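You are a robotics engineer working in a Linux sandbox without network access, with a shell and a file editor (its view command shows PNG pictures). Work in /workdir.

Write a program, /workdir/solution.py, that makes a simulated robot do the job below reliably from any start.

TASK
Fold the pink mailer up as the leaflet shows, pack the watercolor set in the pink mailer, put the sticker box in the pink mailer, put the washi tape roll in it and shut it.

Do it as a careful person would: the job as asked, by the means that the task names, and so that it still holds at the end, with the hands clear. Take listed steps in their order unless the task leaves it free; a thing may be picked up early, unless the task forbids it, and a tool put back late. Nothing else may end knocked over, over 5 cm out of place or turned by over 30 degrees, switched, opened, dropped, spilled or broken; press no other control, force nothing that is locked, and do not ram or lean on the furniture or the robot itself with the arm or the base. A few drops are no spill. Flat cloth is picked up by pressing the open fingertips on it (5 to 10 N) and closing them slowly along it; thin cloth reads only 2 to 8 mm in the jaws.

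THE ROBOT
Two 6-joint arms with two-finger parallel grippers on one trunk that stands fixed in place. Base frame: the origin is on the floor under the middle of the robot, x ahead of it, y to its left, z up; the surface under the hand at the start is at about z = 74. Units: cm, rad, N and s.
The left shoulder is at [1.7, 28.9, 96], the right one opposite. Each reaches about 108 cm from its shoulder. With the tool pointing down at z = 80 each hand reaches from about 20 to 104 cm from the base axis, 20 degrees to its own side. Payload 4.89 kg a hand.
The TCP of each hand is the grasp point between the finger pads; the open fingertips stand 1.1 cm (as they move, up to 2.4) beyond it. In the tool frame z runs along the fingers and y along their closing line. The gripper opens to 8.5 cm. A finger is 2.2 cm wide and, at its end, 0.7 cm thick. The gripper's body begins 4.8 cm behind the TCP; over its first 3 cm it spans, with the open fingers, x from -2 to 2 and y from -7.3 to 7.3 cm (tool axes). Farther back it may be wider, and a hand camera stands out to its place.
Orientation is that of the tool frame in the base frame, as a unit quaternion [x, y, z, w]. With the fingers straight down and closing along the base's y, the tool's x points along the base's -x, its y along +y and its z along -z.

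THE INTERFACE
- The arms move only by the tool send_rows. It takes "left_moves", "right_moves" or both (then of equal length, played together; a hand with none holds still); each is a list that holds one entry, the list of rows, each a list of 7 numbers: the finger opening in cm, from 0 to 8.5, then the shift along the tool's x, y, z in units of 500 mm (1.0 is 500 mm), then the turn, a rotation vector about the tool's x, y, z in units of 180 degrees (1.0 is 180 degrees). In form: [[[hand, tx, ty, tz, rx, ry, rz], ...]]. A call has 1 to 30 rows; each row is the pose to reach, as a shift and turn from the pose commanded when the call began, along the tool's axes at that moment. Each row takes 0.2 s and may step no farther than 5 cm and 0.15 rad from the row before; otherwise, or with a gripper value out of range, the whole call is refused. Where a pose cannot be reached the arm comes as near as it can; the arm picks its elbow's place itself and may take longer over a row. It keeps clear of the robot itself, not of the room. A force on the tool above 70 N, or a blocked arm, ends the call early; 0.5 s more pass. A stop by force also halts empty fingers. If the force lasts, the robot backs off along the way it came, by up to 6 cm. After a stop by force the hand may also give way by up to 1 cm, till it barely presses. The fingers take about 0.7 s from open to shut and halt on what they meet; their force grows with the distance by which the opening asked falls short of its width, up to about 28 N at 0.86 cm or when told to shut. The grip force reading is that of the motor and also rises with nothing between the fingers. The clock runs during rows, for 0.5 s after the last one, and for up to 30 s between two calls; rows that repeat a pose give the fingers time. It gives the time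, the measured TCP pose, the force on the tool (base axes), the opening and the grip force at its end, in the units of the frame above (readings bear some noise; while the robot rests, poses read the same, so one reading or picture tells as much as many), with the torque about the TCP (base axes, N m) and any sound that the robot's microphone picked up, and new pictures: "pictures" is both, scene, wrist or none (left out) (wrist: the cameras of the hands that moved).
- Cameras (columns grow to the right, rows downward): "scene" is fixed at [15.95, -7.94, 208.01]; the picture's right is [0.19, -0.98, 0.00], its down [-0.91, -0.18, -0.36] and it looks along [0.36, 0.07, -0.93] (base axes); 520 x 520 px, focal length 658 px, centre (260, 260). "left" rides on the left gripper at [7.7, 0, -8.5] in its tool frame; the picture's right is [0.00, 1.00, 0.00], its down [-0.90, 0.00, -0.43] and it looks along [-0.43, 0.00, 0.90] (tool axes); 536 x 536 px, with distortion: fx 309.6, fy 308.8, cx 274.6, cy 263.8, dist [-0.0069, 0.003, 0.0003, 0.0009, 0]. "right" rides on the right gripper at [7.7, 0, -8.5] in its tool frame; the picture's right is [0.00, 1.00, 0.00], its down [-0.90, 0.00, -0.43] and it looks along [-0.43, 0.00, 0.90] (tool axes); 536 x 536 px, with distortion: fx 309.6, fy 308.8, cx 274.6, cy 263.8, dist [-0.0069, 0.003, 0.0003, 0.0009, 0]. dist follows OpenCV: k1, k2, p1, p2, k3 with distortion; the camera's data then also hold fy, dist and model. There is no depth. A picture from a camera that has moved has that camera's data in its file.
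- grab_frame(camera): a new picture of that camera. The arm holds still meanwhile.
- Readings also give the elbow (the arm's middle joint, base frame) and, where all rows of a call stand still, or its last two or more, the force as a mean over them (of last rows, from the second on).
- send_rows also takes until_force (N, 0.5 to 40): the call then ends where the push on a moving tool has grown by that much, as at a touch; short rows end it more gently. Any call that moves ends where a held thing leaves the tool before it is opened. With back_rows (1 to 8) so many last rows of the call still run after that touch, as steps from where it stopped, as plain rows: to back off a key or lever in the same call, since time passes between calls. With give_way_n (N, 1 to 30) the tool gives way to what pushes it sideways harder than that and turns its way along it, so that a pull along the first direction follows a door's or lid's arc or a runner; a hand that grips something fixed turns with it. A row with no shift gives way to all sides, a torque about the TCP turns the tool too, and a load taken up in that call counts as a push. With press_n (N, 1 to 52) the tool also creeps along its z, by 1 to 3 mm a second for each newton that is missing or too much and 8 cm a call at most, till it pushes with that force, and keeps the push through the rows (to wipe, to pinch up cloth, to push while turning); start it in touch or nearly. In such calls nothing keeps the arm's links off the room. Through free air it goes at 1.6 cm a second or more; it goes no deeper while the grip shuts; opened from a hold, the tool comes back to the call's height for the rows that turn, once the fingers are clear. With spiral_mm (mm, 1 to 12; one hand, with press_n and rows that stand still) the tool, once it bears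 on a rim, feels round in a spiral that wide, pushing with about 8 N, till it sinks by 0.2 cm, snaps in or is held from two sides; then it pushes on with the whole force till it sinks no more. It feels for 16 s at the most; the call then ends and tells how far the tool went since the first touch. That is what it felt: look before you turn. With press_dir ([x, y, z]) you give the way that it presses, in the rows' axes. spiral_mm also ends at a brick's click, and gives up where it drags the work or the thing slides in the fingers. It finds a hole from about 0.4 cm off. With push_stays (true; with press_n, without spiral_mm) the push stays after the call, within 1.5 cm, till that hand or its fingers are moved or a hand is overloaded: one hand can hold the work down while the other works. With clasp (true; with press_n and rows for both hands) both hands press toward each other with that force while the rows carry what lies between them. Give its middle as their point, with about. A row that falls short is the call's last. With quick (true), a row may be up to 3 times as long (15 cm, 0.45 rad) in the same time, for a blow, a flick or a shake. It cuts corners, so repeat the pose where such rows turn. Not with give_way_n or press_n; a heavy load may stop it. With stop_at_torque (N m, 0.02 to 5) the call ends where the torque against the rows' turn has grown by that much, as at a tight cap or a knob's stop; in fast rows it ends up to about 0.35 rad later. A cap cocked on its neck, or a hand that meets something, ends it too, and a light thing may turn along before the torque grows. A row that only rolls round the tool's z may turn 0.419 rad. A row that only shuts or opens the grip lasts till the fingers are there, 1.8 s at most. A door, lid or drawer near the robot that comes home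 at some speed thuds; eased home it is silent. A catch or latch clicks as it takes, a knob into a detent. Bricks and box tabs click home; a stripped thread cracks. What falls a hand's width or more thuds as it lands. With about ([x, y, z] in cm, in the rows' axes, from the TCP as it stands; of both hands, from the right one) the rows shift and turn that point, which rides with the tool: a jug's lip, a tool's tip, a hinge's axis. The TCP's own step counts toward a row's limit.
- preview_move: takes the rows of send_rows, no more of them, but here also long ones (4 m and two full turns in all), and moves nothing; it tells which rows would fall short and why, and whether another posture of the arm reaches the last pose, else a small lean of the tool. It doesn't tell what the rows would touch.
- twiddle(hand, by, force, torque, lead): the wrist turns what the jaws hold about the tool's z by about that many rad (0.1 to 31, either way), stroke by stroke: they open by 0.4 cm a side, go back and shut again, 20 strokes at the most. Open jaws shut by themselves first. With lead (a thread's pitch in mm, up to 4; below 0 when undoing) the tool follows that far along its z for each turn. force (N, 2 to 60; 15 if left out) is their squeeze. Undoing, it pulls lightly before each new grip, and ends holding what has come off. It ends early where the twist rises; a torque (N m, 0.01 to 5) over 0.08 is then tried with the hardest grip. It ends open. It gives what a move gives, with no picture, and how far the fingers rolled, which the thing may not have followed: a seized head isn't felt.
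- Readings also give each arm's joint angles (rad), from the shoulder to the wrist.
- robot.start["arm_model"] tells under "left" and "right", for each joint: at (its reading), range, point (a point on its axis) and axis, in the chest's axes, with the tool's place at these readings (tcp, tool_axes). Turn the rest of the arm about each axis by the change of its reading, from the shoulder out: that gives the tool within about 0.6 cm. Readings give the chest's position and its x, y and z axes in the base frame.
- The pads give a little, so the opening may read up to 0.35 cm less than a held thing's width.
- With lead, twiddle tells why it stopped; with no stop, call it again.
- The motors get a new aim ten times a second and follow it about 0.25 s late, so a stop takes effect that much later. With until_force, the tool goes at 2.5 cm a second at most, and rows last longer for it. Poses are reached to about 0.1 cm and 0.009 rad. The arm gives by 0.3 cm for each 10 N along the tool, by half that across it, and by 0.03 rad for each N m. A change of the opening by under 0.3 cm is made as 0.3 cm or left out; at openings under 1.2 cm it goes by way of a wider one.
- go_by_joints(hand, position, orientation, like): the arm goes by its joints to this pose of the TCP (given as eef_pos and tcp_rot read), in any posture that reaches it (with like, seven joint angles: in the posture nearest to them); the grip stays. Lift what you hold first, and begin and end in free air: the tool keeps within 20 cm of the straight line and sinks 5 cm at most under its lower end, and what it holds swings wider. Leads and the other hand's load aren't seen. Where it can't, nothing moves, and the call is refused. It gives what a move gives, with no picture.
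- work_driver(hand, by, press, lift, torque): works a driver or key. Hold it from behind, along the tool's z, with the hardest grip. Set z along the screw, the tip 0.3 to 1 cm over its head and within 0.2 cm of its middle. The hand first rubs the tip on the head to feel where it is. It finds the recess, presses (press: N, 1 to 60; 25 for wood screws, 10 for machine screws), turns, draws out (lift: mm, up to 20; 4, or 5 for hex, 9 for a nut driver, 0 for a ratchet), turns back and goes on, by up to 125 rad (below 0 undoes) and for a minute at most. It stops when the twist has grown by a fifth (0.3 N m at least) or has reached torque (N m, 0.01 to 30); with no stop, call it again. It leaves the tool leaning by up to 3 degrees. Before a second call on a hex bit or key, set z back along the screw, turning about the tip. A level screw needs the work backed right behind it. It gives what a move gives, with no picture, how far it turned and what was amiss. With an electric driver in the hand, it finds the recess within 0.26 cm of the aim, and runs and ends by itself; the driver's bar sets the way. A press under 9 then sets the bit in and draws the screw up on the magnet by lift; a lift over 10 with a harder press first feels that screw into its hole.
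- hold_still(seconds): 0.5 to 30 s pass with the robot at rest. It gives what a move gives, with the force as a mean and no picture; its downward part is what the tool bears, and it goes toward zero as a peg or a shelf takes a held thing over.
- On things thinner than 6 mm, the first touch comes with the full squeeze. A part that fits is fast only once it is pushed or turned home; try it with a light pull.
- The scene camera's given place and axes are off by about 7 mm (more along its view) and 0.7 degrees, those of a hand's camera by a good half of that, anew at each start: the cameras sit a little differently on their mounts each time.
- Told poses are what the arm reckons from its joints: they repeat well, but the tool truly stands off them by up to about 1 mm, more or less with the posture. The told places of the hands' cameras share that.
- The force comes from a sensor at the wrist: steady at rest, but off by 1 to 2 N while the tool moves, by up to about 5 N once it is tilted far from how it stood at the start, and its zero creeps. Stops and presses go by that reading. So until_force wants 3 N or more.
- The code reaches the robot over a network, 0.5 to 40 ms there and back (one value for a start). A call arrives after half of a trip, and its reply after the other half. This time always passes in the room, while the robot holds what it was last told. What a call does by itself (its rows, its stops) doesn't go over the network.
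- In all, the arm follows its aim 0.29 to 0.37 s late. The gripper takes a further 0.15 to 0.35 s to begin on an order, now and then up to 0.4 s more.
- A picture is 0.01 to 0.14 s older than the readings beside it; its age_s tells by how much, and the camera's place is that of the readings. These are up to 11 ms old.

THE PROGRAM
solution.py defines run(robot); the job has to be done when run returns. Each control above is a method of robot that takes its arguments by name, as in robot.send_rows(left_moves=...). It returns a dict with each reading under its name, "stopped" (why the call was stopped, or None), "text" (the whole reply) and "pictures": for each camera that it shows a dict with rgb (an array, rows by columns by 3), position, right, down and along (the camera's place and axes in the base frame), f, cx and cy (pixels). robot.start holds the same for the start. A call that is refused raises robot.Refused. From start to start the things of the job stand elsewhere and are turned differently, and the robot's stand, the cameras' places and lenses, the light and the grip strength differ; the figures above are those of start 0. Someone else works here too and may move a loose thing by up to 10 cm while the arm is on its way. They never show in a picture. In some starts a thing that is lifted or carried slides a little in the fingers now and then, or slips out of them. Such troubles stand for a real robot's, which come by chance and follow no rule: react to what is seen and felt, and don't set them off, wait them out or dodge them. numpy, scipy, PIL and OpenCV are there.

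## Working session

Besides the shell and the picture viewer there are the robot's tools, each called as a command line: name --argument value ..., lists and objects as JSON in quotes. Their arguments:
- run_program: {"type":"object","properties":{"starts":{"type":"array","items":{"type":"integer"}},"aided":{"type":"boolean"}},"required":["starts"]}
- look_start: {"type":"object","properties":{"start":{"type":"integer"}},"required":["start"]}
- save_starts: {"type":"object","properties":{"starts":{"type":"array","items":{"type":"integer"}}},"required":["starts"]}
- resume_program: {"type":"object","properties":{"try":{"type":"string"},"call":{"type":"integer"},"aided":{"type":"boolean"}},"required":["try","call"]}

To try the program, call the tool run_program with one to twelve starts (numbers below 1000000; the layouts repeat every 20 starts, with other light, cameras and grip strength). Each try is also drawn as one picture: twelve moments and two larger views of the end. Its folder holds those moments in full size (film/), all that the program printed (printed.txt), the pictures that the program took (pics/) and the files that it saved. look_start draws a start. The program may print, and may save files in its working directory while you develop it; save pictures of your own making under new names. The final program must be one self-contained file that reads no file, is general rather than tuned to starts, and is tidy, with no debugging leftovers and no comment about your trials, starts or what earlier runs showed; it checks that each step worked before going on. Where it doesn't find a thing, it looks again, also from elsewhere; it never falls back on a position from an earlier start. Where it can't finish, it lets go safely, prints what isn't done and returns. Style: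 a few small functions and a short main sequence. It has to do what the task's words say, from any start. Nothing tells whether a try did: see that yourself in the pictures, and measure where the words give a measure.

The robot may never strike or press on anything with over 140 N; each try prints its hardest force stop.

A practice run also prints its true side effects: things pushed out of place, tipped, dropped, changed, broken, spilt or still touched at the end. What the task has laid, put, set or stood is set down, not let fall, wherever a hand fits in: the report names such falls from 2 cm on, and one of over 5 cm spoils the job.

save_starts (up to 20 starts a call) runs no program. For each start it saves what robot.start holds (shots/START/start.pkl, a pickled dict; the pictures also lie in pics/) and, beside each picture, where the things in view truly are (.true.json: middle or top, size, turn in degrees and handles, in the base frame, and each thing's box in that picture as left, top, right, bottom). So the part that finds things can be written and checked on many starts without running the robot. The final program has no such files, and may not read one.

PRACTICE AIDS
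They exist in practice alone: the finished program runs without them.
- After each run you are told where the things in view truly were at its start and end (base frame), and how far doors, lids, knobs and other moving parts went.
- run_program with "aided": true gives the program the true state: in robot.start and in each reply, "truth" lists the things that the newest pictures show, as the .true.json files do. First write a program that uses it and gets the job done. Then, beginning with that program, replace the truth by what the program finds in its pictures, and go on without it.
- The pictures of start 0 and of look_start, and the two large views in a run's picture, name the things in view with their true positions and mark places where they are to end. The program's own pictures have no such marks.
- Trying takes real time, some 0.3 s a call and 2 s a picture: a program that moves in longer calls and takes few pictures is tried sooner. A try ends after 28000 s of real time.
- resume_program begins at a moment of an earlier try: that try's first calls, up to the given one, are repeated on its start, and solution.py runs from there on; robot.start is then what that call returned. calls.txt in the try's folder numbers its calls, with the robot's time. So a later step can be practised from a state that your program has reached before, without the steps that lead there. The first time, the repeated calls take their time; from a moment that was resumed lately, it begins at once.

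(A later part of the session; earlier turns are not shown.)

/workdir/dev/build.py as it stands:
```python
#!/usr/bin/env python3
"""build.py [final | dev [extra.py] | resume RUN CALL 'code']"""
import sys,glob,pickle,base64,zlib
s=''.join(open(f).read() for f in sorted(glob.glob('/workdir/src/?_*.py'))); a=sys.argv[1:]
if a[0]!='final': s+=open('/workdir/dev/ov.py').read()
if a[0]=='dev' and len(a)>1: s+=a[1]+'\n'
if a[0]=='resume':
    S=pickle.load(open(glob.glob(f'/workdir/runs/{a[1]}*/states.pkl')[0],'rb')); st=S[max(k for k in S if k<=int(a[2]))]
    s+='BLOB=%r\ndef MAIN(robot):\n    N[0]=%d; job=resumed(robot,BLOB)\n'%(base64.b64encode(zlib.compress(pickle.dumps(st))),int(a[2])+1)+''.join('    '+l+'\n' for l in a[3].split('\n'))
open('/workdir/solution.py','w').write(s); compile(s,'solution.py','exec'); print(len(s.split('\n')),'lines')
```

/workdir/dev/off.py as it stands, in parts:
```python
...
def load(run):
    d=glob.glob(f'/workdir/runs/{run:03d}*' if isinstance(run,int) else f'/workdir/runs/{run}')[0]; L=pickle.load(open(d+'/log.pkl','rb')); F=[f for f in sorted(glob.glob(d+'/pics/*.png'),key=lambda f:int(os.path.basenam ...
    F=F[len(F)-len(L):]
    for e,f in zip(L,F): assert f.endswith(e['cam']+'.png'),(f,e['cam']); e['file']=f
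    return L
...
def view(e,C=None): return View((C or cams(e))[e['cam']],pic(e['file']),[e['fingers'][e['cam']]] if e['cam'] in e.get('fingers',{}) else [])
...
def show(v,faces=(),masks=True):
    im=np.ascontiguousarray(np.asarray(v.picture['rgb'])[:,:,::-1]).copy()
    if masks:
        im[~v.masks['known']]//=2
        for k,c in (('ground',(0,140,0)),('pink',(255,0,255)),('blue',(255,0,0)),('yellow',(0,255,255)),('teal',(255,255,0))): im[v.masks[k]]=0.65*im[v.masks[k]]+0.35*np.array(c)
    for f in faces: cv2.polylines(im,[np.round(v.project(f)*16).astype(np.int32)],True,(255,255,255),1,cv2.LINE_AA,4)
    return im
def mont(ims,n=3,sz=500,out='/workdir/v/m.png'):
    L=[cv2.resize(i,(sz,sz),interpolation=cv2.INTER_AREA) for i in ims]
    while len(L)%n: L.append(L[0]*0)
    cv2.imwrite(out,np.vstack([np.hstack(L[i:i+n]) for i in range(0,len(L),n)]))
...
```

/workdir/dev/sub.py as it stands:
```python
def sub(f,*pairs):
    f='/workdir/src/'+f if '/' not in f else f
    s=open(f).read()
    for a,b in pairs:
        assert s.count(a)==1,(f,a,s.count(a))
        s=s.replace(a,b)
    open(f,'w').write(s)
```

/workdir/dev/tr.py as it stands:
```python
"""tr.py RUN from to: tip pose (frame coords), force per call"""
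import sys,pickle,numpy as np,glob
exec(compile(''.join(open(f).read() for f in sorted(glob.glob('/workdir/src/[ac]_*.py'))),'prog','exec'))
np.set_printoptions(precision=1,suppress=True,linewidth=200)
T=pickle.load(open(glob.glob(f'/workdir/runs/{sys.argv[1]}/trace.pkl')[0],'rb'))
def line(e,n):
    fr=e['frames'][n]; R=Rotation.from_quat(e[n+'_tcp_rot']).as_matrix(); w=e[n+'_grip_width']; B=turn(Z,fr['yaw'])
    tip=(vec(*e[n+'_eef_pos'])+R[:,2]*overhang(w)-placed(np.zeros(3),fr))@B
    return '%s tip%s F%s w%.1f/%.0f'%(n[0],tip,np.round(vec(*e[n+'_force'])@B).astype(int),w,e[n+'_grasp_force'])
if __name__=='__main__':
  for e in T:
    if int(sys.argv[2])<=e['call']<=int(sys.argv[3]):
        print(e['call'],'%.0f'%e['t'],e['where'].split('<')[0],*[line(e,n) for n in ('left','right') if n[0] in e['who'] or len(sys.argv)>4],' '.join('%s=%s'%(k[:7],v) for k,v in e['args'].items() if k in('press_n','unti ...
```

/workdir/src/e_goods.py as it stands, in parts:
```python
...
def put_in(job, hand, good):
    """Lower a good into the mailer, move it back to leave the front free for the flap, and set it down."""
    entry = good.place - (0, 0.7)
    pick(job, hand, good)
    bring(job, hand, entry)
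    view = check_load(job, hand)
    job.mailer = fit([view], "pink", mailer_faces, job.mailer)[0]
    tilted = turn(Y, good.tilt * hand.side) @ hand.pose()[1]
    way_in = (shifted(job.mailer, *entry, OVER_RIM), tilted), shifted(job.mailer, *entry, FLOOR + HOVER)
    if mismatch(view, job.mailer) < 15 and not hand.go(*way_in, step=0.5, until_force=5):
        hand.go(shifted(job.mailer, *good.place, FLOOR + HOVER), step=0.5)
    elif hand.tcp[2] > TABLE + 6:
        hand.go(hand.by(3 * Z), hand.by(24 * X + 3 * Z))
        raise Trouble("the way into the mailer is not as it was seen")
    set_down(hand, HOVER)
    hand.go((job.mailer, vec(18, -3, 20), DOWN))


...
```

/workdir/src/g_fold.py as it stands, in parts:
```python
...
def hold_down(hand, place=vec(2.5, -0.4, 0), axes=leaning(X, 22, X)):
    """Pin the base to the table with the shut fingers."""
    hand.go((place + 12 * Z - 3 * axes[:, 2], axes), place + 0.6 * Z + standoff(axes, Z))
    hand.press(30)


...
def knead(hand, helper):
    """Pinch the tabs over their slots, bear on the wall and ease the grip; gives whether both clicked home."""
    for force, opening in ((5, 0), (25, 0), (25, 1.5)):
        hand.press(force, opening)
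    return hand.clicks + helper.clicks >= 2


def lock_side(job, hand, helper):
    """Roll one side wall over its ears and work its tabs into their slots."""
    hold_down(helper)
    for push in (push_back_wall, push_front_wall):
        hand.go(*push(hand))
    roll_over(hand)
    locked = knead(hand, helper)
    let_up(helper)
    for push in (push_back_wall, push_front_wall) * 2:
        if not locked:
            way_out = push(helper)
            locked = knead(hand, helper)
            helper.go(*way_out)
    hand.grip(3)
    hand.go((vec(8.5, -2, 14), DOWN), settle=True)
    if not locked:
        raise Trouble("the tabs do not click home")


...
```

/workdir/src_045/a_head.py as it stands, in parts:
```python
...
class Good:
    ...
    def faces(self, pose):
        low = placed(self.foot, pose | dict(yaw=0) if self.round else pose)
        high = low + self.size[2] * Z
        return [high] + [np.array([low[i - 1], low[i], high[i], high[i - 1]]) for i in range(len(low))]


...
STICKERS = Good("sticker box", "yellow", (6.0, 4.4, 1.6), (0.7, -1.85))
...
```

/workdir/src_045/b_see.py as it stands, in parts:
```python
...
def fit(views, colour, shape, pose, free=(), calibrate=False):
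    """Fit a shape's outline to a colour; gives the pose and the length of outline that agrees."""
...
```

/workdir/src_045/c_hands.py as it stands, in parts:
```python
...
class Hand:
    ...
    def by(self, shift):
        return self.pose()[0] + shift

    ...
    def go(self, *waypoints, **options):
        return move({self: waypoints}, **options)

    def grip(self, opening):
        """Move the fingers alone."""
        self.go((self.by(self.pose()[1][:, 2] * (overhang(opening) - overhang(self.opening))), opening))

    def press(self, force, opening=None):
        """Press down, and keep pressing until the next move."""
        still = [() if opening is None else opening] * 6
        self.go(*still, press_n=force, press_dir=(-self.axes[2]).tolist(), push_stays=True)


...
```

resume_program --try "048_start100" --call 103 --aided true

```text
start 100: the program ran to its end; ended at 329 s after 52 calls; force stops 0; side effects: fm box left side is still touched; fm box left roll is still touched; fm box left inner is still touched; picture: runs/050_start100/film.png
truly, at the start (base frame, cm): pink mailer middle [56.3, -13.3, 74.1], turned -38.0 degrees; watercolor set middle [58.4, 28.4, 74.8], turned -145.0 degrees; pink mailer inside top [56.5, -13.0, 74.3], turned -38.0 degrees; sticker box middle [55.5, -38.6, 74.8], turned -89.0 degrees; washi tape roll middle [81.9, -33.1, 74.8], turned 149.0 degrees; pink mailer left lid wing middle [59.2, 6.8, 74.1], turned to 0.0 degrees (shut 90.0, open 0.0); pink mailer right front ear middle [59.6, -27.0, 74.1], turned to -0.0 degrees (shut 90.0, open 0.0); pink mailer left back ear middle [53.0, 0.4, 74.1], turned to 0.0 degrees (shut 90.0, open 0.0); pink mailer front wall middle [50.8, -20.3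, 74.1], turned to 0.0 degrees (shut 90.0, open 0.0); pink mailer tuck flap middle [72.3, 7.2, 74.1], turned to -0.0 degrees (shut 90.0, open 0.0); pink mailer lid middle [67.2, 0.6, 74.1], turned to -0.0 degrees (shut 90.0, open 0.0); pink mailer back wall middle [61.8, -6.3, 74.1], turned to -0.0 degrees (shut 90.0, open 0.0); pink mailer right outer wall middle [65.8, -20.8, 74.1], turned to -0.0 degrees (shut 90.0, open 0.0); pink mailer left wall top middle [43.9, -3.7, 74.1], turned to -0.0 degrees (shut 90.0, open 0.0); pink mailer left inner wall middle [41.2, -1.5, 74.1], turned to -0.0 degrees (shut 90.0, open 0.0); pink mailer left outer wall middle [46.8, -5.9, 74.1], turned to -0.0 degrees (shut 90.0, open 0.0)
truly, at the end (base frame, cm): pink mailer middle [42.4, -0.5, 74.2], turned -89.0 degrees; watercolor set middle [58.4, 28.4, 74.8], turned -145.0 degrees; pink mailer inside top [42.8, -0.5, 74.3], turned -89.0 degrees; sticker box middle [55.5, -38.6, 74.8], turned -89.0 degrees; washi tape roll middle [81.9, -33.1, 74.8], turned 149.0 degrees; pink mailer left inner wall middle [42.2, 7.7, 77.4], turned to 87.8 degrees (shut 90.0, open 0.0); pink mailer left outer wall middle [42.2, 8.3, 77.4], turned to 90.0 degrees (shut 90.0, open 0.0); pink mailer left back ear middle [45.3, 8.1, 77.2], turned to 89.6 degrees (shut 90.0, open 0.0); pink mailer left front ear middle [38.9, 7.9, 77.3], turned to 89.6 degrees (shut 90.0, open 0.0); pink mailer left wall top middle [42.2, 8.0, 80.6], turned to 92.7 degrees (shut 90.0, open 0.0); pink mailer right lid wing middle [49.6, -10.5, 86.0], turned to 0.0 degrees (shut 90.0, open 0.0); pink mailer back wall middle [47.9, -0.4, 77.4], turned to 91.2 degrees (shut 90.0, open 0.0); pink mailer front wall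 middle [36.6, -0.6, 77.4], turned to 88.1 degrees (shut 90.0, open 0.0); pink mailer right front ear middle [39.3, -8.9, 77.4], turned to 93.1 degrees (shut 90.0, open 0.0); pink mailer left lid wing middle [49.2, 9.7, 86.0], turned to -0.0 degrees (shut 90.0, open 0.0); pink mailer right back ear middle [45.6, -8.9, 77.2], turned to 91.5 degrees (shut 90.0, open 0.0)
truly, parts that move: pink mailer left lid wing turns from 90 (shut) to 0 (open) degrees: 0 at the start, 0 to 0 on the way, -0 at the end; pink mailer right front ear turns from 90 (shut) to 0 (open) degrees: -0 at the start, -0 to 93.2 on the way, 93.1 at the end; pink mailer left back ear turns from 90 (shut) to 0 (open) degrees: 0 at the start, 0 to 89.7 on the way, 89.6 at the end; pink mailer front wall turns from 90 (shut) to 0 (open) degrees: 0 at the start, 0 to 88.1 on the way, 88.1 at the end; pink mailer tuck flap turns from 90 (shut) to 0 (open) degrees: -0 at the start, -0 to -0 on the way, -0 at the end; pink mailer lid turns from 90 (shut) to 0 (open) degrees: -0 at the start, -17.3 to -0 on the way, -17.2 at the end; pink mailer back wall turns from 90 (shut) to 0 (open) degrees: -0 at the start, -0 to 91.3 on the way, 91.2 at the end; pink mailer right outer wall turns from 90 (shut) to 0 (open) degrees: -0 at the start, -0.1 to 0.1 on the way, -0 at the end
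5,0 tip[8.45 2.21 2.09] F [3.2 1.6 1.8] w0.96/37 clicks 0 bw=82.4 fw=86.8 low=90.2 lwt=69.3 liw=110.8 lfe=89.8 (-0.42 -0.05 2.5)
25,0 tip[8.44 2.22 2.08] F [ 7.1 -0.9 27.8] w0.96/37 clicks 0 bw=82.4 fw=86.8 low=90.3 lwt=69.3 liw=110.7 lfe=89.8 (-0.42 -0.05 2.5)
25,1.5 tip[8.36 2.1  1.2 ] F [ 0.4 -4.3 26.5] w1.57/1 clicks 0 bw=82.3 fw=86.8 low=89.8 lwt=70.0 liw=105.5 lfe=89.8 (-0.42 -0.05 2.5)
pushed tip[8.36 2.1  1.2 ] F [ 0.4 -4.3 26.5] w1.57/1 clicks 0 bw=91.3 fw=86.8 low=89.7 lwt=70.1 liw=105.6 lbe=89.7 lfe=89.5 (-0.42 -0.05 2.5)
5,0 tip[8.39 2.16 1.25] F [ 0.2 -1.3  5.7] w0.99/36 clicks 0 bw=91.3 fw=86.8 low=90.0 lwt=69.0 liw=111.1 lbe=89.6 lfe=89.6 (-0.42 0.05 2.5)
25,0 tip[8.38 2.16 1.22] F [ 2.3 -2.2 24.4] w0.99/37 clicks 0 bw=91.3 fw=86.8 low=90.0 lwt=68.9 liw=111.2 lbe=89.6 lfe=89.6 (-0.42 0.05 2.5)
25,1.5 tip[8.37 2.18 1.22] F [ 3.9 -3.7 24.8] w1.57/0 clicks 0 bw=91.3 fw=86.8 low=89.9 lwt=69.6 liw=109.2 lbe=89.5 lfe=89.5 (-0.32 0.15 2.5)
5,1.15 tip[8.38 2.23 1.27] F [-0.8 -0.6  4.7] w1.16/2 clicks 0 bw=91.3 fw=86.8 low=90.0 lwt=69.2 liw=110.3 lbe=89.6 lfe=89.5 (-0.32 0.05 3.5)
25,1.15 tip[8.35 2.18 1.19] F [ 1.3 -2.3 24.5] w1.16/1 clicks 0 bw=91.3 fw=86.8 low=89.9 lwt=70.7 liw=108.6 lfe=89.5 (-0.32 0.05 3.5)
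25,1.5 tip[8.39 2.21 1.2 ] F [ 2.5 -1.5 24.7] w1.48/0 clicks 0 bw=91.3 fw=86.8 low=89.8 lwt=71.5 liw=107.6 lfe=89.5 (-0.32 0.05 3.5)
W25 (0.5,) tip[8.66 2.23 1.  ] F [-4.3 -1.1 24. ] w1.51/2 clicks 2 bw=91.1 fw=87.9 low=89.6 lwt=88.6 liw=91.8 lfe=89.5 (-0.32 0.05 3.5)
W25 (-0.5,) tip[8.33 2.23 1.02] F [ 1.5 -2.  24.1] w1.48/0 clicks 2 bw=91.1 fw=88.0 low=90.4 lwt=89.6 liw=90.8 lfe=90.0 (-0.32 0.05 3.5)
5,0 tip[8.32 2.19 1.05] F [ 0.2 -1.7  5.3] w0.99/37 clicks 2 bw=91.1 fw=88.1 low=90.0 lwt=89.7 liw=90.8 lbe=89.6 lfe=89.6 (-0.42 0.15 2.5)
45,0 tip[8.3  2.2  1.01] F [ 5.4 -7.5 48.8] w0.99/36 clicks 2 bw=91.2 fw=88.1 low=90.2 lwt=90.6 liw=89.9 lbe=89.7 lfe=89.7 (-0.42 0.15 2.5)
out tip[8.3  2.2  1.01] F [ 5.4 -7.5 48.8] w0.99/36 clicks 2 bw=91.2 fw=88.1 low=90.0 lwt=92.2 liw=88.3 lbe=89.6 lfe=89.6 (-0.72 0.15 0.5)
look tip[8.3  2.2  1.01] F [ 5.4 -7.5 48.8] w0.99/36 clicks 2 bw=91.2 fw=88.1 low=90.0 lwt=92.7 liw=87.8 lbe=89.6 lfe=89.6 (-0.82 0.15 0.5)
end t329 calls 155 real 247 00:12
```

```bash
cd /workdir/dev; ./build.py resume 048_start100 103 "SIDE=LEFT
$(cat lk.txt)
P(5,0);P(25,0);P(25,1.5);P(5,1.1);P(25,1.1);P(40,1.1);W(40,0.3);W(40,0.3);W(40,0.3);W(25,-0.9);P(25,1.5);W(25,0.8);W(25,-0.8)"
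```

```text
1333 lines
```

resume_program --try "048_start100" --call 103 --aided true

```text
start 100: the program ran to its end; ended at 316 s after 41 calls; force stops 0; side effects: fm box is still touched; fm box left side is still touched; fm box left roll is still touched; picture: runs/051_start100/film.png
truly, at the start (base frame, cm): pink mailer middle [56.3, -13.3, 74.1], turned -38.0 degrees; watercolor set middle [58.4, 28.4, 74.8], turned -145.0 degrees; pink mailer inside top [56.5, -13.0, 74.3], turned -38.0 degrees; sticker box middle [55.5, -38.6, 74.8], turned -89.0 degrees; washi tape roll middle [81.9, -33.1, 74.8], turned 149.0 degrees; pink mailer left lid wing middle [59.2, 6.8, 74.1], turned to 0.0 degrees (shut 90.0, open 0.0); pink mailer right front ear middle [59.6, -27.0, 74.1], turned to -0.0 degrees (shut 90.0, open 0.0); pink mailer left back ear middle [53.0, 0.4, 74.1], turned to 0.0 degrees (shut 90.0, open 0.0); pink mailer front wall middle [50.8, -20.3, 74.1], turned to 0.0 degrees (shut 90.0, open 0.0); pink mailer tuck flap middle [72.3, 7.2, 74.1], turned to -0.0 degrees (shut 90.0, open 0.0); pink mailer lid middle [67.2, 0.6, 74.1], turned to -0.0 degrees (shut 90.0, open 0.0); pink mailer back wall middle [61.8, -6.3, 74.1], turned to -0.0 degrees (shut 90.0, open 0.0); pink mailer right outer wall middle [65.8, -20.8, 74.1], turned to -0.0 degrees (shut 90.0, open 0.0); pink mailer left wall top middle [43.9, -3.7, 74.1], turned to -0.0 degrees (shut 90.0, open 0.0); pink mailer left inner wall middle [41.2, -1.5, 74.1], turned to -0.0 degrees (shut 90.0, open 0.0); pink mailer left outer wall middle [46.8, -5.9, 74.1], turned to -0.0 degrees (shut 90.0, open 0.0)
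truly, at the end (base frame, cm): pink mailer middle [42.0, -0.3, 74.1], turned -91.0 degrees; watercolor set middle [58.4, 28.4, 74.8], turned -145.0 degrees; pink mailer inside top [42.4, -0.3, 74.3], turned -91.0 degrees; sticker box middle [55.5, -38.6, 74.8], turned -89.0 degrees; washi tape roll middle [81.9, -33.1, 74.8], turned 149.0 degrees; pink mailer left inner wall middle [42.1, 7.8, 77.4], turned to 88.3 degrees (shut 90.0, open 0.0); pink mailer left outer wall middle [42.1, 8.5, 77.4], turned to 90.4 degrees (shut 90.0, open 0.0); pink mailer left front ear middle [38.9, 8.2, 77.3], turned to 91.0 degrees (shut 90.0, open 0.0); pink mailer left wall top middle [42.1, 8.1, 80.6], turned to 91.3 degrees (shut 90.0, open 0.0); pink mailer right front ear middle [38.6, -8.6, 77.3], turned to 93.2 degrees (shut 90.0, open 0.0); pink mailer right back ear middle [45.1, -8.8, 77.4], turned to 91.5 degrees (shut 90.0, open 0.0); pink mailer front wall middle [36.2, -0.2, 77.4], turned to 88.1 degrees (shut 90.0, open 0.0); pink mailer back wall middle [47.8, -0.4, 77.4], turned to 87.9 degrees (shut 90.0, open 0.0); pink mailer right outer wall middle [41.8, -12.4, 74.2], turned to 0.1 degrees (shut 90.0, open 0.0); pink mailer left lid wing middle [49.9, 9.6, 85.8], turned to -0.0 degrees (shut 90.0, open 0.0); pink mailer lid middle [49.7, -0.5, 85.8], turned to -17.3 degrees (shut 90.0, open 0.0)
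truly, parts that move: pink mailer left lid wing turns from 90 (shut) to 0 (open) degrees: 0 at the start, 0 to 0 on the way, -0 at the end; pink mailer right front ear turns from 90 (shut) to 0 (open) degrees: -0 at the start, -0 to 93.2 on the way, 93.2 at the end; pink mailer left back ear turns from 90 (shut) to 0 (open) degrees: 0 at the start, 0 to 0 on the way, 0 at the end; pink mailer front wall turns from 90 (shut) to 0 (open) degrees: 0 at the start, 0 to 88.1 on the way, 88.1 at the end; pink mailer tuck flap turns from 90 (shut) to 0 (open) degrees: -0 at the start, -0 to -0 on the way, -0 at the end; pink mailer lid turns from 90 (shut) to 0 (open) degrees: -0 at the start, -17.3 to -0 on the way, -17.3 at the end; pink mailer back wall turns from 90 (shut) to 0 (open) degrees: -0 at the start, -0 to 87.9 on the way, 87.9 at the end; pink mailer right outer wall turns from 90 (shut) to 0 (open) degrees: -0 at the start, -0 to 0.1 on the way, 0.1 at the end
5,0 tip[8.45 2.21 2.09] F [3.2 1.6 1.8] w0.96/37 clicks 0 bw=82.4 fw=86.8 low=90.2 lwt=69.3 liw=110.8 lfe=89.8 (-0.42 -0.05 2.5)
25,0 tip[8.44 2.22 2.08] F [ 7.3 -1.  26.9] w0.96/37 clicks 0 bw=82.4 fw=86.8 low=90.3 lwt=69.3 liw=110.7 lfe=89.8 (-0.42 -0.05 2.5)
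25,1.5 tip[8.36 2.09 1.2 ] F [ 0.  -4.1 24. ] w1.57/1 clicks 0 bw=82.3 fw=86.8 low=89.7 lwt=70.1 liw=105.5 lfe=89.8 (-0.42 -0.05 2.5)
5,1.1 tip[8.37 2.13 1.27] F [ 1.3 -2.1  3. ] w1.25/4 clicks 0 bw=82.3 fw=86.8 low=89.9 lwt=69.4 liw=108.4 lfe=89.6 (-0.42 -0.05 2.5)
25,1.1 tip[8.37 2.14 1.22] F [ 1.5 -1.9 23.8] w1.25/4 clicks 0 bw=82.3 fw=86.8 low=89.9 lwt=69.6 liw=108.2 lfe=89.6 (-0.42 -0.05 2.5)
40,1.1 tip[8.37 2.13 1.15] F [ 1.3 -4.2 40.1] w1.19/4 clicks 0 bw=82.3 fw=86.8 low=89.8 lwt=69.8 liw=108.0 lfe=89.6 (-0.42 -0.05 2.5)
W40 (0.3,) tip[8.39 2.13 1.14] F [-6.2 -3.6 39.3] w1.25/4 clicks 0 bw=82.4 fw=86.8 low=89.8 lwt=69.9 liw=108.0 lfe=89.5 (-0.42 -0.05 2.5)
W40 (0.3,) tip[8.42 2.13 1.13] F [-13.9  -3.3  40.6] w1.19/4 clicks 0 bw=82.4 fw=86.8 low=89.8 lwt=70.0 liw=108.0 lfe=89.5 (-0.42 -0.05 2.5)
W40 (0.3,) tip[8.46 2.16 0.95] F [-7.   3.4 39.4] w1.13/2 clicks 2 bw=82.9 fw=87.8 low=89.6 lwt=82.0 liw=97.8 lfe=89.5 (-0.42 -0.05 2.5)
W25 (-0.9,) tip[8.32 2.15 0.94] F [17.9  4.4 24.7] w1.19/6 clicks 2 bw=85.5 fw=88.0 low=90.4 lwt=86.8 liw=92.6 lfe=91.0 (-0.42 -0.05 2.5)
25,1.5 tip[8.19 2.17 0.94] F [16.1  3.2 27.5] w1.51/0 clicks 2 bw=85.7 fw=88.0 low=90.4 lwt=90.2 liw=89.2 lfe=91.1 (-0.42 -0.05 2.5)
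W25 (0.8,) tip[8.44 2.18 0.96] F [-6.5  2.6 24.9] w1.51/0 clicks 2 bw=87.9 fw=88.0 low=89.5 lwt=90.5 liw=88.9 lfe=89.5 (-0.42 -0.05 2.5)
W25 (-0.8,) tip[8.18 2.12 0.95] F [14.7  3.8 25. ] w1.51/1 clicks 2 bw=87.9 fw=88.1 low=90.4 lwt=91.3 liw=88.3 lfe=91.0 (-0.42 -0.05 2.5)
end t316 calls 144 real 228 00:19
```

```bash
cd /workdir/dev; ./build.py resume 048_start100 103 "SIDE=LEFT
$(cat lk.txt)
P(5,0);P(25,0);P(25,1.5);P(5,0.75);P(15,0.75);P(25,0.75);P(40,0.75);P(50,0.75)"
```

```text
1333 lines
```

resume_program --try "048_start100" --call 103 --aided true

```text
start 100: the program ran to its end; ended at 304 s after 25 calls; force stops 0; side effects: fm box is still touched; fm box left side is still touched; fm box left roll is still touched; fm box left inner is still touched; picture: runs/052_start100/film.png
truly, at the start (base frame, cm): pink mailer middle [56.3, -13.3, 74.1], turned -38.0 degrees; watercolor set middle [58.4, 28.4, 74.8], turned -145.0 degrees; pink mailer inside top [56.5, -13.0, 74.3], turned -38.0 degrees; sticker box middle [55.5, -38.6, 74.8], turned -89.0 degrees; washi tape roll middle [81.9, -33.1, 74.8], turned 149.0 degrees; pink mailer left lid wing middle [59.2, 6.8, 74.1], turned to 0.0 degrees (shut 90.0, open 0.0); pink mailer right front ear middle [59.6, -27.0, 74.1], turned to -0.0 degrees (shut 90.0, open 0.0); pink mailer left back ear middle [53.0, 0.4, 74.1], turned to 0.0 degrees (shut 90.0, open 0.0); pink mailer front wall middle [50.8, -20.3, 74.1], turned to 0.0 degrees (shut 90.0, open 0.0); pink mailer tuck flap middle [72.3, 7.2, 74.1], turned to -0.0 degrees (shut 90.0, open 0.0); pink mailer lid middle [67.2, 0.6, 74.1], turned to -0.0 degrees (shut 90.0, open 0.0); pink mailer back wall middle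 [61.8, -6.3, 74.1], turned to -0.0 degrees (shut 90.0, open 0.0); pink mailer right outer wall middle [65.8, -20.8, 74.1], turned to -0.0 degrees (shut 90.0, open 0.0); pink mailer left wall top middle [43.9, -3.7, 74.1], turned to -0.0 degrees (shut 90.0, open 0.0); pink mailer left inner wall middle [41.2, -1.5, 74.1], turned to -0.0 degrees (shut 90.0, open 0.0); pink mailer left outer wall middle [46.8, -5.9, 74.1], turned to -0.0 degrees (shut 90.0, open 0.0)
truly, at the end (base frame, cm): pink mailer middle [42.0, -0.3, 74.1], turned -91.0 degrees; watercolor set middle [58.4, 28.4, 74.8], turned -145.0 degrees; pink mailer inside top [42.4, -0.3, 74.3], turned -91.0 degrees; sticker box middle [55.5, -38.6, 74.8], turned -89.0 degrees; washi tape roll middle [81.9, -33.1, 74.8], turned 149.0 degrees; pink mailer left inner wall middle [42.1, 7.8, 77.5], turned to 91.2 degrees (shut 90.0, open 0.0); pink mailer left outer wall middle [42.1, 8.5, 77.4], turned to 90.0 degrees (shut 90.0, open 0.0); pink mailer left front ear middle [38.9, 8.2, 77.4], turned to 89.6 degrees (shut 90.0, open 0.0); pink mailer left wall top middle [42.1, 8.1, 80.7], turned to 89.2 degrees (shut 90.0, open 0.0); pink mailer right front ear middle [38.6, -8.6, 77.4], turned to 93.2 degrees (shut 90.0, open 0.0); pink mailer front wall middle [36.2, -0.2, 77.4], turned to 88.0 degrees (shut 90.0, open 0.0); pink mailer right back ear middle [45.3, -8.8, 77.5], turned to 91.5 degrees (shut 90.0, open 0.0); pink mailer back wall middle [48.0, -0.4, 77.4], turned to 84.0 degrees (shut 90.0, open 0.0); pink mailer right outer wall middle [41.8, -12.4, 74.2], turned to 0.1 degrees (shut 90.0, open 0.0); pink mailer left lid wing middle [50.7, 9.6, 85.7], turned to -0.0 degrees (shut 90.0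, open 0.0); pink mailer lid middle [50.5, -0.5, 85.7], turned to -17.3 degrees (shut 90.0, open 0.0)
truly, parts that move: pink mailer left lid wing turns from 90 (shut) to 0 (open) degrees: 0 at the start, 0 to 0 on the way, -0 at the end; pink mailer right front ear turns from 90 (shut) to 0 (open) degrees: -0 at the start, -0 to 93.2 on the way, 93.2 at the end; pink mailer left back ear turns from 90 (shut) to 0 (open) degrees: 0 at the start, 0 to 0 on the way, 0 at the end; pink mailer front wall turns from 90 (shut) to 0 (open) degrees: 0 at the start, 0 to 88 on the way, 88 at the end; pink mailer tuck flap turns from 90 (shut) to 0 (open) degrees: -0 at the start, -0 to -0 on the way, -0 at the end; pink mailer lid turns from 90 (shut) to 0 (open) degrees: -0 at the start, -17.3 to -0 on the way, -17.3 at the end; pink mailer back wall turns from 90 (shut) to 0 (open) degrees: -0 at the start, -0 to 84 on the way, 84 at the end; pink mailer right outer wall turns from 90 (shut) to 0 (open) degrees: -0 at the start, -0 to 0.1 on the way, 0.1 at the end
5,0 tip[8.44 2.22 2.1 ] F [4.9 0.4 7.6] w0.96/34 clicks 0 bw=82.4 fw=87.4 low=90.3 lwt=68.4 liw=111.6 lfe=89.9 (-0.42 -0.05 2.5)
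25,0 tip[8.43 2.23 2.07] F [ 7.3  0.2 22.8] w0.96/35 clicks 0 bw=82.4 fw=87.4 low=90.3 lwt=68.9 liw=111.1 lfe=89.9 (-0.42 -0.05 2.5)
25,1.5 tip[8.33 2.07 1.21] F [-0.1 -3.9 24.2] w1.57/1 clicks 0 bw=82.3 fw=87.3 low=89.9 lwt=70.0 liw=105.3 lfe=90.1 (-0.42 -0.05 2.5)
5,0.75 tip[8.46 2.1  1.25] F [ 0.6 -2.2  3.6] w1.04/8 clicks 0 bw=82.4 fw=87.3 low=90.0 lwt=69.4 liw=110.6 lfe=89.6 (-0.42 -0.05 2.5)
15,0.75 tip[8.46 2.11 1.24] F [ 2.6 -2.6 16.2] w1.04/8 clicks 0 bw=82.4 fw=87.3 low=90.0 lwt=70.1 liw=109.9 lfe=89.6 (-0.42 -0.05 2.5)
25,0.75 tip[8.47 2.13 1.17] F [ 3.4 -2.7 23.6] w1.04/8 clicks 0 bw=82.7 fw=87.3 low=90.0 lwt=75.5 liw=104.7 lfe=89.6 (-0.42 -0.05 2.5)
40,0.75 tip[8.44 2.1  1.05] F [ 4.8 -3.5 39.2] w1.04/9 clicks 2 bw=83.4 fw=87.9 low=90.0 lwt=82.1 liw=98.2 lfe=89.6 (-0.42 -0.05 2.5)
50,0.75 tip[8.43 2.1  0.95] F [ 5.2 -3.4 48.5] w1.04/9 clicks 2 bw=84.0 fw=88.0 low=90.0 lwt=89.2 liw=91.2 lfe=89.6 (-0.42 -0.05 2.5)
end t304 calls 128 real 123 00:25
```

```bash
cd /workdir/dev; for r in 041_start46 048_start48; do python3 tr.py $r 1 400 | grep -E "knead r|roll_over r|push_.*wall l" | tail -n +3 | tail -24 | cut -c1-100; echo; done
```

```text
181 421 roll_over r tip[21.1 -4.9 -3.2] F[1 1 1] w0.0/15  
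182 426 roll_over r tip[ 9.7  0.1 10.7] F[1 1 1] w0.0/15  
183 430 roll_over r tip[7.4 0.1 7.1] F[1 1 2] w5.5/0  
184 432 roll_over r tip[7.4 0.1 3.2] F[-1  0  2] w5.5/2  
185 434 roll_over r tip[8.  0.  3.2] F[-12  -2  -4] w2.1/15  
186 436 roll_over r tip[8.  1.9 2.9] F[ -6 -14  23] w2.2/17  
187 438 knead r tip[8.1 2.1 3. ] F[ -4 -10   7] w2.0/16 press_n=5 
188 440 knead r tip[8.1 2.2 2.9] F[-4 -9 23] w2.0/15 press_n=25 
189 442 knead r tip[8.1 2.3 2.3] F[-5 -3 20] w1.9/12 press_n=25 
191 449 push_back_wall l tip[-5.  10.   3.5] F[ 1 -2  0] w0.0/16  
192 451 push_back_wall l tip[-5.2  7.1  3.6] F[-3  6 -1] w0.0/16  
193 453 knead r tip[8.5 2.2 1.2] F[ 5 -6  7] w1.5/19 press_n=5 
194 455 knead r tip[8.5 2.2 1.2] F[ 7 -6 25] w1.4/18 press_n=25 
195 457 knead r tip[8.5 2.3 1.2] F[ 4 -4 25] w1.5/1 press_n=25 
197 463 push_front_wall l tip[-4.9 -9.5  3.1] F[1 0 1] w0.0/16  
198 466 push_front_wall l tip[-4.9 -6.7  3. ] F[ 1 -1  0] w0.0/16  
199 468 knead r tip[8.4 2.4 1.3] F[ 1 -1  5] w1.1/16 press_n=5 
200 470 knead r tip[8.5 2.4 1.2] F[ 3  0 26] w1.1/16 press_n=25 
201 472 knead r tip[8.4 2.4 1.2] F[ 3 -1 26] w1.5/0 press_n=25 
203 478 push_back_wall l tip[-5.  10.   3.5] F[ 1 -2  0] w0.0/16  
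204 480 push_back_wall l tip[-5.1  6.9  3.6] F[-1  2  0] w0.0/16  
205 483 knead r tip[8.3 2.3 1.3] F[ 0 -3  5] w1.1/20 press_n=5 
206 485 knead r tip[8.3 2.3 1.2] F[ 3 -2 26] w1.1/20 press_n=25 
207 487 knead r tip[8.3 2.4 1. ] F[ 1 -3 23] w1.5/0 press_n=25 

95 272 push_front_wall l tip[-5.1 -9.6  3. ] F[0 1 0] w0.0/12  
96 274 push_front_wall l tip[-5.1 -6.7  3. ] F[ 0 -1 -1] w0.0/12  
129 359 roll_over r tip[21.1 -5.1 -3.2] F[0 0 0] w0.0/19  
130 364 roll_over r tip[ 9.7 -0.1 10.7] F[1 1 0] w0.0/20  
131 368 roll_over r tip[ 7.4 -0.1  7.2] F[ 2 -1  1] w5.5/0  
132 370 roll_over r tip[ 7.4 -0.1  3.3] F[0 0 2] w5.5/0  
133 372 roll_over r tip[ 8.  -0.1  3.1] F[-8  1 -4] w2.1/15  
134 374 roll_over r tip[8.  1.8 3.1] F[ -2 -15  24] w2.2/18  
135 375 knead r tip[8.  1.9 3.1] F[-3 -9  5] w2.0/18 press_n=5 
136 377 knead r tip[8.  1.9 3.1] F[-3 -9 24] w2.0/19 press_n=25 
137 379 knead r tip[8.  2.2 2.6] F[-4 -4 22] w2.0/11 press_n=25 
139 386 push_back_wall l tip[-5.  10.1  3.5] F[-1 -3 -3] w0.0/20  
140 388 push_back_wall l tip[-5.   6.9  3.5] F[ 0  3 -5] w0.0/19  
141 390 knead r tip[8.3 2.2 1.9] F[ 1 -3  5] w1.1/23 press_n=5 
142 392 knead r tip[8.3 2.2 1.9] F[ 2 -4 24] w1.1/23 press_n=25 
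143 394 knead r tip[8.3 2.2 1.1] F[ 2 -4 26] w1.6/1 press_n=25 
```

```bash
cd /workdir/dev; ./build.py resume 048_start100 103 "SIDE=LEFT
$(cat lk.txt)
P(5,0);P(25,0.85);P(40,0.85);P(25,1.5);P(5,0);P(25,0.85);P(45,0.85)"
```

```text
1333 lines
```

resume_program --try "048_start100" --call 103 --aided true

```text
start 100: the program ran to its end; ended at 302 s after 22 calls; force stops 0; side effects: fm box is still touched; fm box left side is still touched; fm box left roll is still touched; fm box left inner is still touched; picture: runs/053_start100/film.png
truly, at the start (base frame, cm): pink mailer middle [56.3, -13.3, 74.1], turned -38.0 degrees; watercolor set middle [58.4, 28.4, 74.8], turned -145.0 degrees; pink mailer inside top [56.5, -13.0, 74.3], turned -38.0 degrees; sticker box middle [55.5, -38.6, 74.8], turned -89.0 degrees; washi tape roll middle [81.9, -33.1, 74.8], turned 149.0 degrees; pink mailer left lid wing middle [59.2, 6.8, 74.1], turned to 0.0 degrees (shut 90.0, open 0.0); pink mailer right front ear middle [59.6, -27.0, 74.1], turned to -0.0 degrees (shut 90.0, open 0.0); pink mailer left back ear middle [53.0, 0.4, 74.1], turned to 0.0 degrees (shut 90.0, open 0.0); pink mailer front wall middle [50.8, -20.3, 74.1], turned to 0.0 degrees (shut 90.0, open 0.0); pink mailer tuck flap middle [72.3, 7.2, 74.1], turned to -0.0 degrees (shut 90.0, open 0.0); pink mailer lid middle [67.2, 0.6, 74.1], turned to -0.0 degrees (shut 90.0, open 0.0); pink mailer back wall middle [61.8, -6.3, 74.1], turned to -0.0 degrees (shut 90.0, open 0.0); pink mailer right outer wall middle [65.8, -20.8, 74.1], turned to -0.0 degrees (shut 90.0, open 0.0); pink mailer left wall top middle [43.9, -3.7, 74.1], turned to -0.0 degrees (shut 90.0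, open 0.0); pink mailer left inner wall middle [41.2, -1.5, 74.1], turned to -0.0 degrees (shut 90.0, open 0.0); pink mailer left outer wall middle [46.8, -5.9, 74.1], turned to -0.0 degrees (shut 90.0, open 0.0)
truly, at the end (base frame, cm): pink mailer middle [42.0, -0.3, 74.1], turned -91.0 degrees; watercolor set middle [58.4, 28.4, 74.8], turned -145.0 degrees; pink mailer inside top [42.4, -0.3, 74.3], turned -91.0 degrees; sticker box middle [55.5, -38.6, 74.8], turned -89.0 degrees; washi tape roll middle [81.9, -33.1, 74.8], turned 149.0 degrees; pink mailer left inner wall middle [42.1, 7.8, 77.5], turned to 92.0 degrees (shut 90.0, open 0.0); pink mailer left outer wall middle [42.1, 8.5, 77.4], turned to 90.4 degrees (shut 90.0, open 0.0); pink mailer left front ear middle [38.8, 8.2, 77.4], turned to 90.0 degrees (shut 90.0, open 0.0); pink mailer left wall top middle [42.1, 8.1, 80.7], turned to 88.4 degrees (shut 90.0, open 0.0); pink mailer right front ear middle [38.6, -8.6, 77.4], turned to 93.2 degrees (shut 90.0, open 0.0); pink mailer front wall middle [36.2, -0.3, 77.4], turned to 88.0 degrees (shut 90.0, open 0.0); pink mailer right back ear middle [45.3, -8.8, 77.5], turned to 91.5 degrees (shut 90.0, open 0.0); pink mailer back wall middle [48.0, -0.4, 77.4], turned to 83.9 degrees (shut 90.0, open 0.0); pink mailer right outer wall middle [41.8, -12.4, 74.2], turned to 0.1 degrees (shut 90.0, open 0.0); pink mailer left lid wing middle [50.6, 9.7, 85.7], turned to -0.0 degrees (shut 90.0, open 0.0); pink mailer lid middle [50.5, -0.4, 85.7], turned to -17.4 degrees (shut 90.0, open 0.0)
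truly, parts that move: pink mailer left lid wing turns from 90 (shut) to 0 (open) degrees: 0 at the start, 0 to 0 on the way, -0 at the end; pink mailer right front ear turns from 90 (shut) to 0 (open) degrees: -0 at the start, -0 to 93.2 on the way, 93.2 at the end; pink mailer left back ear turns from 90 (shut) to 0 (open) degrees: 0 at the start, 0 to 0 on the way, 0 at the end; pink mailer front wall turns from 90 (shut) to 0 (open) degrees: 0 at the start, 0 to 88 on the way, 88 at the end; pink mailer tuck flap turns from 90 (shut) to 0 (open) degrees: -0 at the start, -0 to -0 on the way, -0 at the end; pink mailer lid turns from 90 (shut) to 0 (open) degrees: -0 at the start, -17.4 to -0 on the way, -17.4 at the end; pink mailer back wall turns from 90 (shut) to 0 (open) degrees: -0 at the start, -0 to 83.9 on the way, 83.9 at the end; pink mailer right outer wall turns from 90 (shut) to 0 (open) degrees: -0 at the start, -0 to 0.1 on the way, 0.1 at the end
5,0 tip[8.44 2.22 2.1 ] F [4.9 0.4 7.6] w0.96/34 clicks 0 bw=82.4 fw=87.4 low=90.3 lwt=68.4 liw=111.6 lfe=89.8 (-0.42 -0.05 2.5)
25,0.85 tip[8.33 2.21 1.22] F [ 3.4 -2.3 24.7] w1.25/12 clicks 0 bw=82.3 fw=87.3 low=90.1 lwt=69.1 liw=108.4 lfe=90.2 (-0.42 -0.05 2.5)
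40,0.85 tip[8.34 2.21 1.19] F [ 3.8 -1.9 37.5] w1.25/11 clicks 0 bw=82.3 fw=87.3 low=90.1 lwt=69.4 liw=108.3 lfe=90.2 (-0.42 -0.05 2.5)
25,1.5 tip[8.37 2.17 1.18] F [ 0.7 -1.3 23.6] w1.51/0 clicks 0 bw=82.3 fw=87.3 low=89.8 lwt=69.7 liw=108.0 lfe=89.5 (-0.42 -0.05 2.5)
5,0 tip[8.48 2.15 1.21] F [ 2.9 -4.   8.5] w0.96/37 clicks 0 bw=82.4 fw=87.3 low=90.0 lwt=69.6 liw=110.5 lfe=89.6 (-0.42 -0.05 2.5)
25,0.85 tip[8.42 2.19 1.1 ] F [ 4.3 -2.6 23.5] w1.04/4 clicks 2 bw=83.1 fw=87.5 low=90.4 lwt=79.5 liw=100.7 lfe=90.0 (-0.42 -0.05 2.5)
45,0.85 tip[8.45 2.15 0.97] F [ 6.2 -3.6 43.8] w0.99/5 clicks 2 bw=83.9 fw=88.0 low=90.4 lwt=88.4 liw=92.0 lfe=90.0 (-0.42 -0.05 2.5)
end t302 calls 125 real 94 00:30
```

```bash
cd /workdir/dev; python3 - <<'EOF'
exec(open('sub.py').read())
sub('g_fold.py',
('''    for force, opening in ((5, 0), (25, 0), (25, 1.5)):
        hand.press(force, opening)
    return hand.clicks + helper.clicks >= 2
''','''    for pinch, force, eased in ((0, 25, 1.5), (0, 45, 0.85), (0.7, 45, 0.7)):
        hand.press(5, pinch)
        hand.press(25, pinch)
        hand.press(force, eased)
        if hand.clicks + helper.clicks >= 2:
            return True
    return False
'''),
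('''            helper.go(*way_out)
    hand.grip(3)
''','''            helper.go(*way_out)
    if not locked:                            # a loose wall clings to the jaws
        hold_down(helper)
    hand.grip(3)
'''))
sub('e_goods.py',("hand.go(hand.by(3 * Z), hand.by(24 * X + 3 * Z))","hand.go(hand.by(6 * Z), hand.by(24 * X + 6 * Z))"))
EOF
cat > cl2.py <<'EOF'
exec(open('off.py').read())
L=[e for e in load('048_start117') if e['where'].startswith('check_load')]; ims=[]
for e in L[2:5]:
    v=view(e); g=STICKERS; fr=e['frames'][e['cam']]; t=e['truth'].get(g.name)
    print(e['call'],{k:round(float(x),2) for k,x in fr.items()},t and (t['centre'],t['yaw'],t['tilt']))
    for free in ([],['z']):
        q,a=fit([v],g.colour,g.faces,fr,free); print('  ',{k:round(float(x),2) for k,x in q.items()},a,0.3*g.girth)
    ims.append(show(v,g.faces(fr)))
mont(ims,3,500)
EOF
python3 cl2.py
```

```text
189 {'x': 51.37, 'y': -25.25, 'z': 2.3, 'yaw': -74.52} ([57.2, -20.0, 74.8], 106.0, 0)
   {'x': 54.49, 'y': -23.83, 'z': 2.3, 'yaw': -75.08} 7.2 6.24
   {'x': 51.66, 'y': -25.6, 'z': 4.58, 'yaw': -70.93} 6.4 6.24
215 {'x': 57.13, 'y': -19.87, 'z': 2.3, 'yaw': -74.04} ([57.1, -19.9, 77.1], 106.0, 0)
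   {'x': 57.0, 'y': -19.79, 'z': 2.3, 'yaw': -74.31} 31.6 6.24
   {'x': 57.21, 'y': -19.72, 'z': 2.0, 'yaw': -74.24} 31.200000000000003 6.24
219 {'x': 51.83, 'y': 3.64, 'z': 8.0, 'yaw': -90.49} ([52.0, 3.5, 82.8], 90.0, 0)
   {'x': 51.94, 'y': 3.64, 'z': 8.0, 'yaw': -90.34} 25.200000000000003 6.24
   {'x': 52.24, 'y': 3.67, 'z': 7.59, 'yaw': -90.76} 26.0 6.24
```

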